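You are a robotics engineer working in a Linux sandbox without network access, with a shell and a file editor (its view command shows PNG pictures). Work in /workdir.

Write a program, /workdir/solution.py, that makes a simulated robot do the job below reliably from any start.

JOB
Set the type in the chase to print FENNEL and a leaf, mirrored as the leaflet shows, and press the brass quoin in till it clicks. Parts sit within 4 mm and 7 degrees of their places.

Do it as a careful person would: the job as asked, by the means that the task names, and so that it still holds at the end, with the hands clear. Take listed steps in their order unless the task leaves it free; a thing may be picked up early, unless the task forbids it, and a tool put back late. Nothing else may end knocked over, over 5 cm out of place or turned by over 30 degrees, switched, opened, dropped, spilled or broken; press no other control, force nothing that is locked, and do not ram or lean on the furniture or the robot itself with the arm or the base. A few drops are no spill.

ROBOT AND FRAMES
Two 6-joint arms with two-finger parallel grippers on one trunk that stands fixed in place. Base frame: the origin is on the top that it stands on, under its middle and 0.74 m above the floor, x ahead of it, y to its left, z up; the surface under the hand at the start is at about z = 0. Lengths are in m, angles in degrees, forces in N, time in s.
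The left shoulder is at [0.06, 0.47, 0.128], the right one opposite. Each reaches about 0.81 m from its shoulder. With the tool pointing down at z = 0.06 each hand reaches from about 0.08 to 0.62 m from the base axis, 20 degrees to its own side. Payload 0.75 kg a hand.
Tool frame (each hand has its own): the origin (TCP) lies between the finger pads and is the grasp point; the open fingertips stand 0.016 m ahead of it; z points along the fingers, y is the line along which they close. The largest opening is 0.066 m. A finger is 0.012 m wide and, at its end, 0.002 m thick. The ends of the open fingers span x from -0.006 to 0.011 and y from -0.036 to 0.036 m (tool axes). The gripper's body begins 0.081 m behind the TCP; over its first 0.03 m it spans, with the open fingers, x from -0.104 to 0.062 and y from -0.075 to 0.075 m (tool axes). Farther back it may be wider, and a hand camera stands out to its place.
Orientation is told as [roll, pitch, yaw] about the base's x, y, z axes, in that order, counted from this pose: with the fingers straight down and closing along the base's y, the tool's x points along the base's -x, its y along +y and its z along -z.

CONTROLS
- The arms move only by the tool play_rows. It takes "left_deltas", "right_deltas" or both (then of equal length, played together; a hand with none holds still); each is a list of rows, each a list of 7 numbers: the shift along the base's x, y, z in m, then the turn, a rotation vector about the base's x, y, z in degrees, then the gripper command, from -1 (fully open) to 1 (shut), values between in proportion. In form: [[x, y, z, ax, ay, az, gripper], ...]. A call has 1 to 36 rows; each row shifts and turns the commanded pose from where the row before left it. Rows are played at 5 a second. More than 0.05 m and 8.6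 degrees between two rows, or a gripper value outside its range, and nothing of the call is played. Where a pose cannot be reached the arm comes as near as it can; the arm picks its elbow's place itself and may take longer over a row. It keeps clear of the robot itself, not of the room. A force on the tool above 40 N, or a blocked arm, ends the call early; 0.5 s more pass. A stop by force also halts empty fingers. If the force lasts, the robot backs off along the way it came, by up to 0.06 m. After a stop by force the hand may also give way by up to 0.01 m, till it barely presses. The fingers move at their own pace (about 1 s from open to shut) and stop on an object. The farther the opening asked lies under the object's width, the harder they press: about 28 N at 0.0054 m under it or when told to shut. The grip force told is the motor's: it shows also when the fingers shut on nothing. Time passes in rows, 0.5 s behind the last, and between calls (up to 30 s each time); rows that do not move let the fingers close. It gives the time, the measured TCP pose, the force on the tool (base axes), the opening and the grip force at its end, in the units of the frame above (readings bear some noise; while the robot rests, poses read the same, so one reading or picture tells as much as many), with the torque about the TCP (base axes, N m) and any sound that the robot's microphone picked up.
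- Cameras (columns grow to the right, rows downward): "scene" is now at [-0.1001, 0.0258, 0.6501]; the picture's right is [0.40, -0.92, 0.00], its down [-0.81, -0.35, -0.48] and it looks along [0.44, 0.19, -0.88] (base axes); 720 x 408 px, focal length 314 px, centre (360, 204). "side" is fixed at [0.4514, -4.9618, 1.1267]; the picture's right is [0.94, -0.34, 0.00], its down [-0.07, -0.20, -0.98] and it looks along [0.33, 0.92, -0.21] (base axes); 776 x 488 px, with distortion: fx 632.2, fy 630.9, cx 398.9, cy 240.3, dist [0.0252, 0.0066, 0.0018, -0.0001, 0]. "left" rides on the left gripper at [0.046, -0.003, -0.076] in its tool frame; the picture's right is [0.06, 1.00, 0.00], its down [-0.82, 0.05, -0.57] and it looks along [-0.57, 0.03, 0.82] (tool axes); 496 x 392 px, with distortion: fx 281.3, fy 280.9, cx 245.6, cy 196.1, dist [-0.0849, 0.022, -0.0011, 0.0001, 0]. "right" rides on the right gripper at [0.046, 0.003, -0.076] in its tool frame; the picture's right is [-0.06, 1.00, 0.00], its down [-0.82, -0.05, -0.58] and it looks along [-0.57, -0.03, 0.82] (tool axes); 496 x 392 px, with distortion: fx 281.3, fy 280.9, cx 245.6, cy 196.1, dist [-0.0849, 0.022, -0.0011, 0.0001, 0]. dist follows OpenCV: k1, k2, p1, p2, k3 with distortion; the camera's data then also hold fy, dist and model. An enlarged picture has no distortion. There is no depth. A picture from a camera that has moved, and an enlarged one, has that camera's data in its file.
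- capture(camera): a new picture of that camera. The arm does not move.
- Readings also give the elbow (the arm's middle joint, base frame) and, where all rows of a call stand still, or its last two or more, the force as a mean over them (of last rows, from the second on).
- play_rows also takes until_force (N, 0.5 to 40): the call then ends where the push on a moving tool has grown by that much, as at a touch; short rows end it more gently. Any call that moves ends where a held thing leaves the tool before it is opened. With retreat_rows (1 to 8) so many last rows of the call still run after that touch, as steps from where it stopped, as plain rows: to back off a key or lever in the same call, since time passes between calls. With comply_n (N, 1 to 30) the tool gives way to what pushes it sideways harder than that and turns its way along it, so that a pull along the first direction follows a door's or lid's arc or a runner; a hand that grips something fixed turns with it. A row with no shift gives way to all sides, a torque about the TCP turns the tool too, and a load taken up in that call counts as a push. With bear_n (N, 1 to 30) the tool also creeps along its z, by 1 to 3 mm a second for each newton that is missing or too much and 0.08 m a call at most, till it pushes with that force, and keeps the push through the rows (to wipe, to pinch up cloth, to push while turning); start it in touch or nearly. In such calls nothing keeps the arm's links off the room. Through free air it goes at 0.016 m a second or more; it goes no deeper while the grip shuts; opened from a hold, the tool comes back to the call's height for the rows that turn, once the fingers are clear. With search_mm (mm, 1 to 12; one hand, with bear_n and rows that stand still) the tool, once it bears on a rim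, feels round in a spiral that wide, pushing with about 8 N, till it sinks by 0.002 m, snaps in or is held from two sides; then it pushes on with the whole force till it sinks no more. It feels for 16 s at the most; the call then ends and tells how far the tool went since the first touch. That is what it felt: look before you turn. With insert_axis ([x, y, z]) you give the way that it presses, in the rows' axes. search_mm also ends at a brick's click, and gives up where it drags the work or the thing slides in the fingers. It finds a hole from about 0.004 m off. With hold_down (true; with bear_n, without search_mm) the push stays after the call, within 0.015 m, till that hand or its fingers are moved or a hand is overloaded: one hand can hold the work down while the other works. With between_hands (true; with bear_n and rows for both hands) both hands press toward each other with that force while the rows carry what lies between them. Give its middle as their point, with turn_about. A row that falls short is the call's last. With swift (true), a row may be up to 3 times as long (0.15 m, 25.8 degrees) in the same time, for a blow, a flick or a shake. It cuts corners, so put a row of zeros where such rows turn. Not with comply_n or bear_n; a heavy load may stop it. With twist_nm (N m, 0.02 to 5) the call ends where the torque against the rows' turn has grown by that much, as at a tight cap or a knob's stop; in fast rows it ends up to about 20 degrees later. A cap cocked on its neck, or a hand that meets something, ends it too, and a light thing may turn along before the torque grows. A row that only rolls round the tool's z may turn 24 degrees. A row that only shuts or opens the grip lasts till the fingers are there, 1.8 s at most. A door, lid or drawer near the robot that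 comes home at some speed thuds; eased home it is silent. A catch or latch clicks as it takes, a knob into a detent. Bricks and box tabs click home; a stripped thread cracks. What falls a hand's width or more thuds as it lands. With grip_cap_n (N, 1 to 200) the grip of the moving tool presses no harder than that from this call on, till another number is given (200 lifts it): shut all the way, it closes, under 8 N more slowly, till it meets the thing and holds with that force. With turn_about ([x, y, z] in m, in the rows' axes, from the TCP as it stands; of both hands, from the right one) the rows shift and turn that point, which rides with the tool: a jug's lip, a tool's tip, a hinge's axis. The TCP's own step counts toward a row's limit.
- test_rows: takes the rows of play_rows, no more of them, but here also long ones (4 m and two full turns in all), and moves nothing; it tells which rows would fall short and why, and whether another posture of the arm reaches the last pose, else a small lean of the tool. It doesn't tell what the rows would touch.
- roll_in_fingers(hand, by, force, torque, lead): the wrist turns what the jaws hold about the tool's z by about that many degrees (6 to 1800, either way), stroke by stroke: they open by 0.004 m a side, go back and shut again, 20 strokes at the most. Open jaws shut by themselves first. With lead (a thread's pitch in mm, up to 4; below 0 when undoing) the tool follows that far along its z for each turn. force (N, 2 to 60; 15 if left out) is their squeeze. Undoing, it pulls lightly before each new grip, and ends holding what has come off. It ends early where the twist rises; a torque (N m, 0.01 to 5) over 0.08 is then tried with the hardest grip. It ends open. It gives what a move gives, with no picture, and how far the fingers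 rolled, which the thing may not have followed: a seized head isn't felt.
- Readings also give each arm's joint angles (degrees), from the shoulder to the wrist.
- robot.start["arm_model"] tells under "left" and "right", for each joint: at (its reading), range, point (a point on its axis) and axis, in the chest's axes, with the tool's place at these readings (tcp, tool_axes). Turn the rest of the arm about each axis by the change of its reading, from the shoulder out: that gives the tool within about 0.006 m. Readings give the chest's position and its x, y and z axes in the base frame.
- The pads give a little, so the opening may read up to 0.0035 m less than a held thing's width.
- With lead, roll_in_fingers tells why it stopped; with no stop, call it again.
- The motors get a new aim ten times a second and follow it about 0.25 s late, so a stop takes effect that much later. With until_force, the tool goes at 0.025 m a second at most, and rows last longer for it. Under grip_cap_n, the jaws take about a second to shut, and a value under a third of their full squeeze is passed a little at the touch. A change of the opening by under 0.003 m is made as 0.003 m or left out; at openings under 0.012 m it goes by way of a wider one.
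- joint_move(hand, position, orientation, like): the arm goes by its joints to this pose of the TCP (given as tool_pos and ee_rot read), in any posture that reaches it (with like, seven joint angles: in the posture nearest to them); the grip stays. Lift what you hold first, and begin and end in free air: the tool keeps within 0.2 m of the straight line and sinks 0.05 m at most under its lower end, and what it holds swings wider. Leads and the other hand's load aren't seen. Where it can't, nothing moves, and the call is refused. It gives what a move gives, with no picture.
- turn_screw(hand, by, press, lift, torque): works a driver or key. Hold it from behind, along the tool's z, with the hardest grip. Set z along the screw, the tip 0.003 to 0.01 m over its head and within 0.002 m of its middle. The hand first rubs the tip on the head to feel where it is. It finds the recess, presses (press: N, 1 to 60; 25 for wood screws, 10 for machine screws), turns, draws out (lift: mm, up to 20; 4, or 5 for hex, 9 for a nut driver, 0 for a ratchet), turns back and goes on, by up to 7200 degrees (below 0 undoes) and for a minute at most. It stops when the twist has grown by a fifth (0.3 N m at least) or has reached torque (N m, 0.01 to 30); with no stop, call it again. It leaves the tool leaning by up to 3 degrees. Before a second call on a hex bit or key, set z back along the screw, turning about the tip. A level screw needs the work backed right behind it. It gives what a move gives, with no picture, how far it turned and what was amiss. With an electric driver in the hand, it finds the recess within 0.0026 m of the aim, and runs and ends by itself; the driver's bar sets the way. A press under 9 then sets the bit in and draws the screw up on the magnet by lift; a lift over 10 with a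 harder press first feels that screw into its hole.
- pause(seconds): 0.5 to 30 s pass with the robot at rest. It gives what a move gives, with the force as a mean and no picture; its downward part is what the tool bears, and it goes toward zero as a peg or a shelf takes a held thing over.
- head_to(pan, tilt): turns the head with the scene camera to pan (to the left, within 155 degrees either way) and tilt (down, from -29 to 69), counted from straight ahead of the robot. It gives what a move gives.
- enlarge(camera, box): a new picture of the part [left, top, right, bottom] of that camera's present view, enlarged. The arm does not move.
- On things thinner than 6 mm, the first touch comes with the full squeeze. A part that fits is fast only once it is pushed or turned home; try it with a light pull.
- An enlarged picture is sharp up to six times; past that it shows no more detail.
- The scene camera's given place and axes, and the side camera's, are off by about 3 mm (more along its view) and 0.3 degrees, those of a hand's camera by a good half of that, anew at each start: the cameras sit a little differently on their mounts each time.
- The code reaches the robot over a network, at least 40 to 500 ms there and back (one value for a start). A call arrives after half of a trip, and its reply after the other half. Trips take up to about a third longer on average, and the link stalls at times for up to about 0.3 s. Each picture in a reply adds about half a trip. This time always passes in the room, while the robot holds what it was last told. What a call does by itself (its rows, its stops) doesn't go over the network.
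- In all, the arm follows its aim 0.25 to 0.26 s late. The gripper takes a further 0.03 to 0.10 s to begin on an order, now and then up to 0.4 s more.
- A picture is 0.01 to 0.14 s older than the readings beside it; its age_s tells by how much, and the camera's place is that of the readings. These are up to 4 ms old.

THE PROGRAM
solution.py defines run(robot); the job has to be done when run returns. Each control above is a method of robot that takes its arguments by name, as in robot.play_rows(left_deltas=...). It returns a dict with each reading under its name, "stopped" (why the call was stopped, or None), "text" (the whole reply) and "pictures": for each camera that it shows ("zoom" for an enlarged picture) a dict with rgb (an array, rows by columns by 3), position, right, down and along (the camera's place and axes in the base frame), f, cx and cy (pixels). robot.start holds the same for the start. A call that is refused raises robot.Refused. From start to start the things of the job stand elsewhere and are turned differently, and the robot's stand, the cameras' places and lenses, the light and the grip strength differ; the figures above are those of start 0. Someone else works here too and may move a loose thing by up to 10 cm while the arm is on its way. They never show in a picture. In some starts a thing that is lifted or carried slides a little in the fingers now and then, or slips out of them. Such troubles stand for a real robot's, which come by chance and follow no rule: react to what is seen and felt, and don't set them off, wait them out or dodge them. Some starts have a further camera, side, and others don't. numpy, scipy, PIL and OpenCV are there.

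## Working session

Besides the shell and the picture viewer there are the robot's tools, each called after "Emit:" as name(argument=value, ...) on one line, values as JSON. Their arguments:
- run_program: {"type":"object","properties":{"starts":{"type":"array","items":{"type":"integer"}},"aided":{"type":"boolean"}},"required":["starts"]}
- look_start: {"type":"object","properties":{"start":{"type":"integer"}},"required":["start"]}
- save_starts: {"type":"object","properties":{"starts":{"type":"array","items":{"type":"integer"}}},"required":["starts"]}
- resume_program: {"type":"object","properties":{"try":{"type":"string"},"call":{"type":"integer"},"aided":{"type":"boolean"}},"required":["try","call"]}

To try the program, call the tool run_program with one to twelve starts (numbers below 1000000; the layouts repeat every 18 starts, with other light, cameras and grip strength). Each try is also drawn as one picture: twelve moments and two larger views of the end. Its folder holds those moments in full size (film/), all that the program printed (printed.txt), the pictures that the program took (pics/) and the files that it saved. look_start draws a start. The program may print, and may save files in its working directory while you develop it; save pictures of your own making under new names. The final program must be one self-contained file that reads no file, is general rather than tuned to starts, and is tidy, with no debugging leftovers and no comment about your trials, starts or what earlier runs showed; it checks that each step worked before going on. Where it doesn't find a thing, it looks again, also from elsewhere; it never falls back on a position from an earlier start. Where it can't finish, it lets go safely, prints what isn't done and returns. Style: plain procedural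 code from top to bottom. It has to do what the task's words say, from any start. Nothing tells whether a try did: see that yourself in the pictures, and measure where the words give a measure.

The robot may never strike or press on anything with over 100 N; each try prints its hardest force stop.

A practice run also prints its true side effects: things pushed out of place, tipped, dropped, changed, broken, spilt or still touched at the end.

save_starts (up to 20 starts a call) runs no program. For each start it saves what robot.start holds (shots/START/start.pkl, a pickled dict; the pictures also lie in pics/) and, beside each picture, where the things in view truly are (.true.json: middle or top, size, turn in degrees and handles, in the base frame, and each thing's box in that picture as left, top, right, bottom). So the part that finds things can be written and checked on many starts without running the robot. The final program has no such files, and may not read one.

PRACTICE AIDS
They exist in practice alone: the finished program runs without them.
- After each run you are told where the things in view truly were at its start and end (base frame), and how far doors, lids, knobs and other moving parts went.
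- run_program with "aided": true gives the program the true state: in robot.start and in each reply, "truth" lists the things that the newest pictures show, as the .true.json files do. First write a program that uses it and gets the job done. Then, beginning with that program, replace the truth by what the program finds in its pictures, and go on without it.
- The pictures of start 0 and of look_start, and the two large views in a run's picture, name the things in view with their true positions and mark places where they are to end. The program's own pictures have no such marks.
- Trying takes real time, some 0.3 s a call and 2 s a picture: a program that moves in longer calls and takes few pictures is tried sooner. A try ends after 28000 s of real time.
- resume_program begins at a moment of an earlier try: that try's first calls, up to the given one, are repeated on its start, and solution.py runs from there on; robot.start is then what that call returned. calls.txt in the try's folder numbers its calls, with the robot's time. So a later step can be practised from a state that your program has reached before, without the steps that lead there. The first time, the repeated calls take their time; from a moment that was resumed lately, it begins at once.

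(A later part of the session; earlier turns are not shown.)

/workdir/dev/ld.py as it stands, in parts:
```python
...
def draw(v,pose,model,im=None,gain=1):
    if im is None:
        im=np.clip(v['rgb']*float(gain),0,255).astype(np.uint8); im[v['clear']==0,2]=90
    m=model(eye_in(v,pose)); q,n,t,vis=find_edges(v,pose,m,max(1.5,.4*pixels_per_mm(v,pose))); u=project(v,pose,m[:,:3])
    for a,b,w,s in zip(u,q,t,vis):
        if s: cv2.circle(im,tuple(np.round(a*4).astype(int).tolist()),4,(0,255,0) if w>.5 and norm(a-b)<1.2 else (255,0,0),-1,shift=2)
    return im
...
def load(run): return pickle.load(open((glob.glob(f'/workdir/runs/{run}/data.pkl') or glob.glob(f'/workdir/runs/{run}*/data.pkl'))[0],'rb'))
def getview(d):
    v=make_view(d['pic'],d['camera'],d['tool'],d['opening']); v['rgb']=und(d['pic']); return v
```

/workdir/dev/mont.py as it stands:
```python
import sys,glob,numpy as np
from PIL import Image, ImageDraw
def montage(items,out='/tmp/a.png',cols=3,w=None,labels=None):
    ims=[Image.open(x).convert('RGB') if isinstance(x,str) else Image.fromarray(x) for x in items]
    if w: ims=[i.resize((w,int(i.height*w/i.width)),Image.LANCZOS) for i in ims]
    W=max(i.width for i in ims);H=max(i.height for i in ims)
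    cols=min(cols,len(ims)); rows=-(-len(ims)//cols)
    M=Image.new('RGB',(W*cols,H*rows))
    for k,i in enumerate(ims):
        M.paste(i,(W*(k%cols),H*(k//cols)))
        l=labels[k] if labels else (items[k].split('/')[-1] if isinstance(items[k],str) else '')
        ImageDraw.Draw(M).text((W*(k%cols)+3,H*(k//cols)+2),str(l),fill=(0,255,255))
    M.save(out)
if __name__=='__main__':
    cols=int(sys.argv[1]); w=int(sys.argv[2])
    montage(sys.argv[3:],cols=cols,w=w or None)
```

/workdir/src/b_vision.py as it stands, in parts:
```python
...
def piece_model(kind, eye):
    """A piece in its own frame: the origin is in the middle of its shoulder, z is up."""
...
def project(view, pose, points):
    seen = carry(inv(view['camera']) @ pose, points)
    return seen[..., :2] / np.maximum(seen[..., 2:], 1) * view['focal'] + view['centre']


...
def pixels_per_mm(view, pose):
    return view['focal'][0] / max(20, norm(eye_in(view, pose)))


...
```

Emit:
run_program(starts=[2,3,9])

```text
start 2: the program ran to its end; ended at 736 s after 280 calls; force stops 0; side effects: none; picture: runs/021_start2/film.png
truly, at the start (base frame, m): leaf ornament block middle [0.2, 0.437, 0.012], turned 141.0 degrees; letter l block middle [0.084, 0.06, 0.012], turned 63.0 degrees; letter e block middle [0.34, 0.015, 0.012], turned -107.0 degrees; letter n block middle [0.083, 0.287, 0.012], turned -96.0 degrees; letter n block middle [0.33, 0.248, 0.012], turned -154.0 degrees; letter e block middle [0.348, -0.098, 0.012], turned -53.0 degrees; letter f block middle [0.09, 0.121, 0.012], turned -154.0 degrees; brass quoin middle [0.111, -0.175, 0.01], turned 142.0 degrees; yard calathea middle [0.573, -0.505, 0.095], turned -111.0 degrees; leaflet middle [0.504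, 0.235, 0.133], turned -84.0 degrees; yard fern middle [0.58, 0.7, 0.1], turned -178.0 degrees; letter t block middle [0.27, 0.17, 0.012], turned -90.0 degrees
truly, at the end (base frame, m): leaf ornament block middle [0.2, 0.437, 0.012], turned 141.0 degrees; letter l block middle [0.084, 0.06, 0.012], turned 63.0 degrees; letter e block middle [0.34, 0.015, 0.012], turned -107.0 degrees; letter n block middle [0.083, 0.287, 0.012], turned -96.0 degrees; letter n block middle [0.33, 0.248, 0.012], turned -154.0 degrees; letter e block middle [0.348, -0.098, 0.012], turned -53.0 degrees; letter f block middle [0.126, -0.069, 0.012], turned -127.0 degrees; brass quoin middle [0.111, -0.175, 0.01], turned 142.0 degrees; yard calathea middle [0.573, -0.505, 0.095], turned -111.0 degrees; leaflet middle [0.504, 0.235, 0.133], turned -84.0 degrees; letter t block middle [0.27, 0.17, 0.012], turned -90.0 degrees; yard fern middle [0.58, 0.7, 0.1], turned -178.0 degrees; type chase middle [0.175, 0.1, 0.011], turned -90.0 degrees

  [264] look_in_hand right v122 0.79 [  6.7   0.1 -16.4  -0.1  90.2   0.1]
  [264] pick F 
  [271] look_in_hand right v123 0.91 [  7.4  -0.2 -18.2  -0.5  91.5  -0.9]
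   v124 ident F 0.84 1.00 [ 130.2  -69.3   20.4   -0.1    0.7 -127.8] off 0
  [278] put_down right [ 129.  -70.   20.   -0.   -0. -128.]
Not set: F, E, N, N, E, L, leaf, quoin.
......................................................................................................................................................
......................................................................................................................................................
......................................................................................................................................................
......................................................................................................................................................
......................................................................................................................................................
......................................................................................................................................................
......................................................................................................................................................
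......................................................................................................................................................
......................................................................................................................................................
......................................................................................................................................................
......................................................................................................................................................
......................................................................................................................................................
......................................................................................................................................................
......................................................................................................................................................
calls 280 views 125 cpu 135 clock [735.9]

start 3: the program ran to its end; ended at 530 s after 241 calls; force stops 0; side effects: none; picture: runs/021_start3/film.png
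truly, at the start (base frame, m): leaf ornament block middle [0.117, 0.076, 0.012], turned -58.0 degrees; letter l block middle [0.148, -0.029, 0.012], turned 27.0 degrees; letter e block middle [0.197, -0.207, 0.012], turned -68.0 degrees; letter n block middle [0.104, 0.151, 0.012], turned -83.0 degrees; letter n block middle [0.336, 0.341, 0.012], turned 2.0 degrees; letter e block middle [0.1, 0.018, 0.012], turned -179.0 degrees; letter f block middle [0.282, 0.276, 0.012], turned -101.0 degrees; brass quoin middle [0.283, -0.125, 0.01], turned -51.0 degrees; letter h block middle [0.37, 0.03, 0.012], turned -90.0 degrees; type chase middle [0.275, 0.1, 0.011], turned -90.0 degrees; letter t block middle [0.37, 0.17, 0.012], turned -90.0 degrees; leaflet middle [0.595, 0.181, 0.133], turned -103.0 degrees
truly, at the end (base frame, m): leaf ornament block middle [0.117, 0.076, 0.012], turned -58.0 degrees; letter l block middle [0.148, -0.029, 0.012], turned 27.0 degrees; letter e block middle [0.197, -0.207, 0.012], turned -68.0 degrees; letter n block middle [0.104, 0.151, 0.012], turned -83.0 degrees; letter n block middle [0.336, 0.341, 0.012], turned 2.0 degrees; letter e block middle [0.1, 0.018, 0.012], turned -179.0 degrees; letter f block middle [0.285, 0.278, 0.015], turned -34.0 degrees; brass quoin middle [0.283, -0.125, 0.01], turned -51.0 degrees; letter t block middle [0.37, 0.17, 0.012], turned -90.0 degrees; yard calathea middle [0.673, -0.505, 0.095], turned -111.0 degrees; type chase middle [0.275, 0.1, 0.011], turned -90.0 degrees; leaflet middle [0.595, 0.181, 0.133], turned -103.0 degrees
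tilt 90, hand yaw 56 tilt 2 at [278. 271.  15.  89. -27. -26.]
   v111 ident F 0.04 1.00 [283.1 281.6  26.9  -1.2   0.1  55.9] off 2
   v111 ident F 0.66 1.00 [287.9 281.9  16.8 -86.7  26.3 -26.8] off 5
  [240] pick ['F'] TROUBLE the F does not lie where it did
Trouble: the F does not lie where it did.
Not set: F, E, N, N, E, L, leaf, quoin.
......................................................................................................................................................
......................................................................................................................................................
......................................................................................................................................................
......................................................................................................................................................
......................................................................................................................................................
......................................................................................................................................................
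......................................................................................................................................................
......................................................................................................................................................
......................................................................................................................................................
......................................................................................................................................................
......................................................................................................................................................
......................................................................................................................................................
......................................................................................................................................................
......................................................................................................................................................
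calls 241 views 112 cpu 128 clock [529.4]

start 9: the program ran to its end; ended at 545 s after 221 calls; force stops 0; side effects: none; picture: runs/021_start9/film.png
truly, at the start (base frame, m): leaf ornament block middle [0.28, 0.376, 0.012], turned -14.0 degrees; letter l block middle [0.306, -0.149, 0.012], turned -2.0 degrees; letter e block middle [0.317, -0.085, 0.012], turned -69.0 degrees; letter n block middle [0.203, 0.495, 0.012], turned -52.0 degrees; letter n block middle [0.196, 0.358, 0.012], turned -3.0 degrees; letter e block middle [0.143, 0.006, 0.012], turned 163.0 degrees; letter f block middle [0.117, 0.297, 0.012], turned 140.0 degrees; brass quoin middle [0.152, -0.151, 0.01], turned 131.0 degrees; yard calathea middle [0.623, -0.455, 0.095], turned -111.0 degrees; letter t block middle [0.32, 0.22, 0.012], turned -90.0 degrees; leaflet middle [0.533, 0.178, 0.133], turned -101.0 degrees; type chase middle [0.225, 0.15, 0.011], turned -90.0 degrees; letter h block middle [0.32, 0.08, 0.012], turned -90.0 degrees
truly, at the end (base frame, m): leaf ornament block middle [0.28, 0.376, 0.012], turned -14.0 degrees; letter l block middle [0.306, -0.149, 0.012], turned -2.0 degrees; letter e block middle [0.317, -0.085, 0.012], turned -69.0 degrees; letter n block middle [0.203, 0.495, 0.012], turned -52.0 degrees; letter n block middle [0.196, 0.358, 0.012], turned -3.0 degrees; letter e block middle [0.143, 0.006, 0.012], turned 163.0 degrees; letter f block middle [0.118, 0.281, 0.015], turned 6.0 degrees; brass quoin middle [0.152, -0.151, 0.01], turned 131.0 degrees; letter t block middle [0.32, 0.22, 0.012], turned -90.0 degrees; yard calathea middle [0.623, -0.455, 0.095], turned -111.0 degrees; type chase middle [0.225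, 0.15, 0.011], turned -90.0 degrees; leaflet middle [0.533, 0.178, 0.133], turned -101.0 degrees; letter h block middle [0.32, 0.08, 0.012], turned -90.0 degrees
hand yaw -172 tilt 39 at [131. 284.  18.  66.  73.  76.]
   v85 ident leaf 0.09 0.82 [105.  254.2  28.1   0.9  -1.6 175.4] off 33
   v85 ident F 0.67 1.00 [ 119.9  291.4   16.7    6.8 -124.2 -124.8] off 9
  [219] pick ['F'] TROUBLE the F does not lie where it did
Trouble: the F does not lie where it did.
Not set: F, E, N, N, E, L, leaf, quoin.
......................................................................................................................................................
......................................................................................................................................................
......................................................................................................................................................
......................................................................................................................................................
......................................................................................................................................................
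......................................................................................................................................................
......................................................................................................................................................
......................................................................................................................................................
......................................................................................................................................................
......................................................................................................................................................
......................................................................................................................................................
......................................................................................................................................................
......................................................................................................................................................
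......................................................................................................................................................
calls 221 views 86 cpu 95 clock [545.2]
```

```bash
cd /workdir && for s in 2 3 9; do echo "== $s"; awk '/KNOCKED/{f=1} f' runs/021_start$s/printed.txt | grep -v '^\.\.\.\|^Trouble' | awk '!/ident/ || $4>0.45' | cut -c1-130 | head -34; done
```

```text
== 2
KNOCKED F [111. 119.  13.  17.  69. -25.] top [ 0.8 -0.4  0.3]
   v50 ident F 0.60 1.00 [122.4 121.3  10.8  20.1  88.3 -20.6] off 13
   v52 ident F 0.54 1.00 [160.8 181.6  27.6  90.8   1.3  -2.6] off 11
  [93] look_again F 
  [94] plan_grip F left grip yaw 0 tilt 130, hand yaw -26 tilt 40 at [122. 121.  11.  20.  88. -21.]
   v55 ident F 0.77 1.00 [124.5 122.   10.4 109.9 -25.9 115.6] off 12
   v56 ident F 0.80 1.00 [116.7 125.6  -0.5  39.  173.2   0.6] off 1
  [99] pick ['F'] TROUBLE the F does not lie where it did
dev trouble the F does not lie where it did
  [100] plan_grip F left grip yaw -180 tilt 140, hand yaw 155 tilt 38 at [117. 126.  -1.  39. 173.   1.]
   v57 ident F 0.50 1.00 [113.2 123.9   0.1 175.4 -38.3  -1.8] off 4
  [103] pick ['F'] TROUBLE the F does not lie where it did
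   v59 ident F 0.59 1.00 [ 113.7  126.     1.3  -40.3 -175.3   -0.3] off 14
   v60 ident F 0.54 1.00 [ 160.4  181.7   27.1    1.3 -126.8  125.5] off 12
   v61 ident F 0.46 1.00 [ 159.4   43.6   29.1    1.  -126.   126.5] off 21
  [109] look_again F 
  [111] plan_grip F right grip yaw -180 tilt 140, hand yaw 154 tilt 40 at [ 114.  126.    1.  -40. -175.   -0.]
   v63 ident F 0.48 1.00 [ 104.7  126.1   12.3 -111.8   25.6  114.5] off 9
  [114] pick ['F'] TROUBLE the F does not lie where it did
   v65 ident F 0.60 1.00 [ 104.8  130.7   11.4 -112.8   25.9  112.5] off 22
   v68 ident F 0.54 1.00 [161.2 201.9  27.5 -89.5   2.5   1. ] off 13
  [122] look_again F 
  [123] plan_grip F left grip yaw 180 tilt 50, hand yaw -26 tilt 40 at [ 105.  131.   11. -113.   26.  112.]
   v69 ident F 0.75 1.00 [ 115.9  126.3   -0.3 -175.4   40.1   -4.5] off 2
  [125] pick ['F'] TROUBLE the F does not lie where it did
  [126] plan_grip F left grip yaw -90 tilt 140, hand yaw -117 tilt 39 at [ 116.  126.   -0. -175.   40.   -4.]
   v70 ident F 0.66 1.00 [114.5 125.2   1.3 173.4 -40.3  -1. ] off 2
   v71 ident F 0.66 1.00 [124.5 120.8  10.6  19.7  87.8 -20.2] off 11
  [134] pick ['F'] TROUBLE the F does not lie where it did
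  [135] plan_grip F left grip yaw 0 tilt 50, hand yaw 154 tilt 39 at [124. 121.  11. 112. -25. 114.]
   v72 ident F 0.54 1.00 [113.6 124.1   0.3 175.4 -38.1  -1.5] off 2
  [138] pick ['F'] TROUBLE the F does not lie where it did
   v74 ident F 0.63 1.00 [104.9 130.6  12.3 -20.3 -88.3 -20.4] off 23
   v76 ident F 0.46 1.00 [159.3  43.2  28.   89.9   0.6  -1.8] off 21
== 3
KNOCKED F [283. 277.  13. -69.  18. -24.] top [0.4 0.8 0.3]
   v43 ident F 0.47 1.00 [292.3 270.9  12.3 -51.8  93.3 -94.7] off 16
   v46 ident F 0.53 1.00 [292.5 272.3  12.7  82.3  43.7  44.1] off 22
   v50 ident F 0.64 1.00 [ 279.4  271.3   14.5  -32.7 -110.1  107. ] off 22
  [89] look_again F 
  [90] plan_grip F left grip yaw -90 tilt 50, hand yaw 57 tilt 42 at [ 279.  271.   15.  -33. -110.  107.]
   v53 ident F 0.58 1.00 [291.9 266.4  15.5  82.4  43.2  44.4] off 15
  [93] pick ['F'] TROUBLE the F does not lie where it did
  [94] plan_grip F left grip yaw 90 tilt 90, hand yaw -34 tilt 1 at [292. 266.  16. -49.  93. -93.]
   v54 ident F 0.72 1.00 [292.1 269.2  15.1 -49.3  92.9 -93.5] off 9
   v55 ident F 0.58 1.00 [289.3 282.7  14.9 -87.9  25.7 -27.3] off 10
  [98] pick ['F'] TROUBLE the F does not lie where it did
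  [99] plan_grip F left grip yaw -90 tilt 50, hand yaw -124 tilt 40 at [289. 283.  15. -88.  26. -27.]
   v56 ident F 0.67 1.00 [290.7 271.8  13.5 -49.9  93.8 -93.1] off 7
  [101] pick ['F'] TROUBLE the F does not lie where it did
  [102] plan_grip F left grip yaw 90 tilt 90, hand yaw -34 tilt 0 at [291. 272.  13. -50.  94. -93.]
   v57 ident F 0.67 1.00 [277.7 266.3  15.7  86.2 -26.6 -26.4] off 12
  [104] pick ['F'] TROUBLE the F does not lie where it did
  [105] plan_grip F left grip yaw -90 tilt 50, hand yaw 56 tilt 39 at [ 278.  266.   16.  -33. -107.  109.]
   v58 ident F 0.61 1.00 [289.4 280.5  15.5 -86.7  25.8 -27. ] off 8
  [107] pick ['F'] TROUBLE the F does not lie where it did
  [108] plan_grip F left grip yaw 90 tilt 50, hand yaw -124 tilt 39 at [289. 281.  16.  32. 107. 108.]
   v59 ident F 0.65 1.00 [ 277.   268.7   13.5  -32.5 -107.9  107.6] off 8
  [111] pick ['F'] TROUBLE the F does not lie where it did
  [113] plan_grip F left grip yaw -90 tilt 50, hand yaw 56 tilt 40 at [ 277.  269.   13.  -32. -108.  108.]
   v60 ident F 0.62 1.00 [275.5 277.5  15.4  50.6 -94.3 -94. ] off 7
  [115] pick ['F'] TROUBLE the F does not lie where it did
  [116] plan_grip F left grip yaw -90 tilt 50, hand yaw -35 tilt 41 at [276. 278.  15. -82. -44.  42.]
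   v61 ident F 0.73 1.00 [286.4 282.5  16.3 -87.2  26.6 -26.2] off 11
  [118] pick ['F'] TROUBLE the F does not lie where it did
  [119] plan_grip F left grip yaw -90 tilt 50, hand yaw -124 tilt 40 at [286. 283.  16. -87.  27. -26.]
   v62 ident F 0.66 1.00 [290.8 271.5  13.6  82.6  43.7  43.3] off 10
  [121] pick ['F'] TROUBLE the F does not lie where it did
  [123] plan_grip F left grip yaw 90 tilt 90, hand yaw -34 tilt 0 at [291. 271.  14. -50.  94. -93.]
== 9
KNOCKED F [117. 285.   8. 103.   4.   6.] top [ 0.1 -1.  -0.2]
   v46 ident F 0.78 1.00 [108.4 278.9  14.2  72.7 -65.1 -64.7] off 22
   v48 ident F 0.48 1.00 [198.2 248.5  29.2  70.3 -70.7  68.9] off 21
  [89] look_again F 
  [90] plan_grip F left grip yaw 90 tilt 50, hand yaw 6 tilt 41 at [108. 279.  14.  73. -65. -65.]
   v51 ident F 0.68 1.00 [126.2 283.7  15.9 -71.8  64.5 -64.6] off 9
  [93] pick ['F'] TROUBLE the F does not lie where it did
  [94] plan_grip F left grip yaw -90 tilt 50, hand yaw -174 tilt 40 at [126. 284.  16. -72.  64. -65.]
   v52 ident F 0.69 1.00 [121.4 271.4  17.   90.1   4.9   4.1] off 12
  [97] pick ['F'] TROUBLE the F does not lie where it did
  [98] plan_grip F left grip yaw 90 tilt 90, hand yaw -84 tilt 1 at [ 121.  271.   17.   -7.  125. -124.]
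   v53 ident F 0.68 1.00 [119.3 272.6  16.3  89.8   4.9   4.8] off 9
   v54 ident F 0.84 1.00 [108.4 281.2  14.9 -66.3 -74.2  73.3] off 10
  [102] pick ['F'] TROUBLE the F does not lie where it did
  [103] plan_grip F left grip yaw -90 tilt 50, hand yaw 6 tilt 40 at [108. 281.  15. -66. -74.  73.]
   v55 ident F 0.65 1.00 [ 115.3  292.1   15.7    7.  -124.2 -124.2] off 10
  [106] pick ['F'] TROUBLE the F does not lie where it did
  [108] plan_grip F left grip yaw -90 tilt 90, hand yaw -84 tilt 0 at [115. 292.  16. -90.  -5.   5.]
   v56 ident F 0.80 1.00 [108.3 281.4  15.1  71.6 -65.6 -65.6] off 8
  [111] pick ['F'] TROUBLE the F does not lie where it did
  [112] plan_grip F left grip yaw 90 tilt 90, hand yaw -175 tilt 0 at [108. 281.  15. -67. -73.  73.]
   v57 ident F 0.69 1.00 [ 120.4  271.7   17.6   -6.3  124.6 -123.6] off 11
  [114] pick ['F'] TROUBLE the F does not lie where it did
  [116] plan_grip F right grip yaw -90 tilt 50, hand yaw 96 tilt 40 at [ 120.  272.   18.   -6.  125. -124.]
   v58 ident F 0.74 1.00 [119.7 291.8  18.  -88.1  -6.    4.2] off 10
  [118] pick ['F'] TROUBLE the F does not lie where it did
  [121] plan_grip F left grip yaw 90 tilt 90, hand yaw -83 tilt 2 at [ 120.  292.   18.    8. -122. -126.]
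   v59 ident F 0.72 1.00 [119.5 272.5  16.2  90.    4.1   5.6] off 9
  [123] pick ['F'] TROUBLE the F does not lie where it did
  [125] plan_grip F right grip yaw -90 tilt 50, hand yaw 97 tilt 40 at [ 119.  273.   16.   -6.  124. -124.]
   v60 ident F 0.75 1.00 [130.9 283.1  17.7  66.4  72.6  76.2] off 13
  [127] pick ['F'] TROUBLE the F does not lie where it did
  [129] plan_grip F left grip yaw -90 tilt 50, hand yaw -173 tilt 39 at [131. 283.  18. -70.  64. -63.]
   v61 ident F 0.66 1.00 [119.4 291.1  16.6 -89.7  -5.5   4.3] off 9
```

```bash
cd /workdir && python3 - <<'E'
exec(open('/workdir/dev/ld.py').read())
ims=[];lab=[]
for run,idx in (('021_start2',(50,55,56,72)),('021_start3',(53,54,56,58)),('021_start9',(46,51,52,54))):
    D=load(run)
    for i in idx:
        d=D['views'][i]; o=d['ident']; v=getview(d); g=max(1,110/v['rgb'].mean())
        im=draw(v,o['pose'],lambda e:piece_model(o['kind'],e),gain=g); c=project(v,o['pose'],(0,0,-10)).astype(int); r=int(30*pixels_per_mm(v,o['pose']))
        im=cv2.resize(cv2.getRectSubPix(im,(2*r,2*r),(float(c[0]),float(c[1]))),(310,310))
        ims.append(im); lab.append('%s:%d %.2f'%(run[-2:],i,o['score']))
montage(ims,cols=4,labels=lab)
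E
```

```text
(no output)
```

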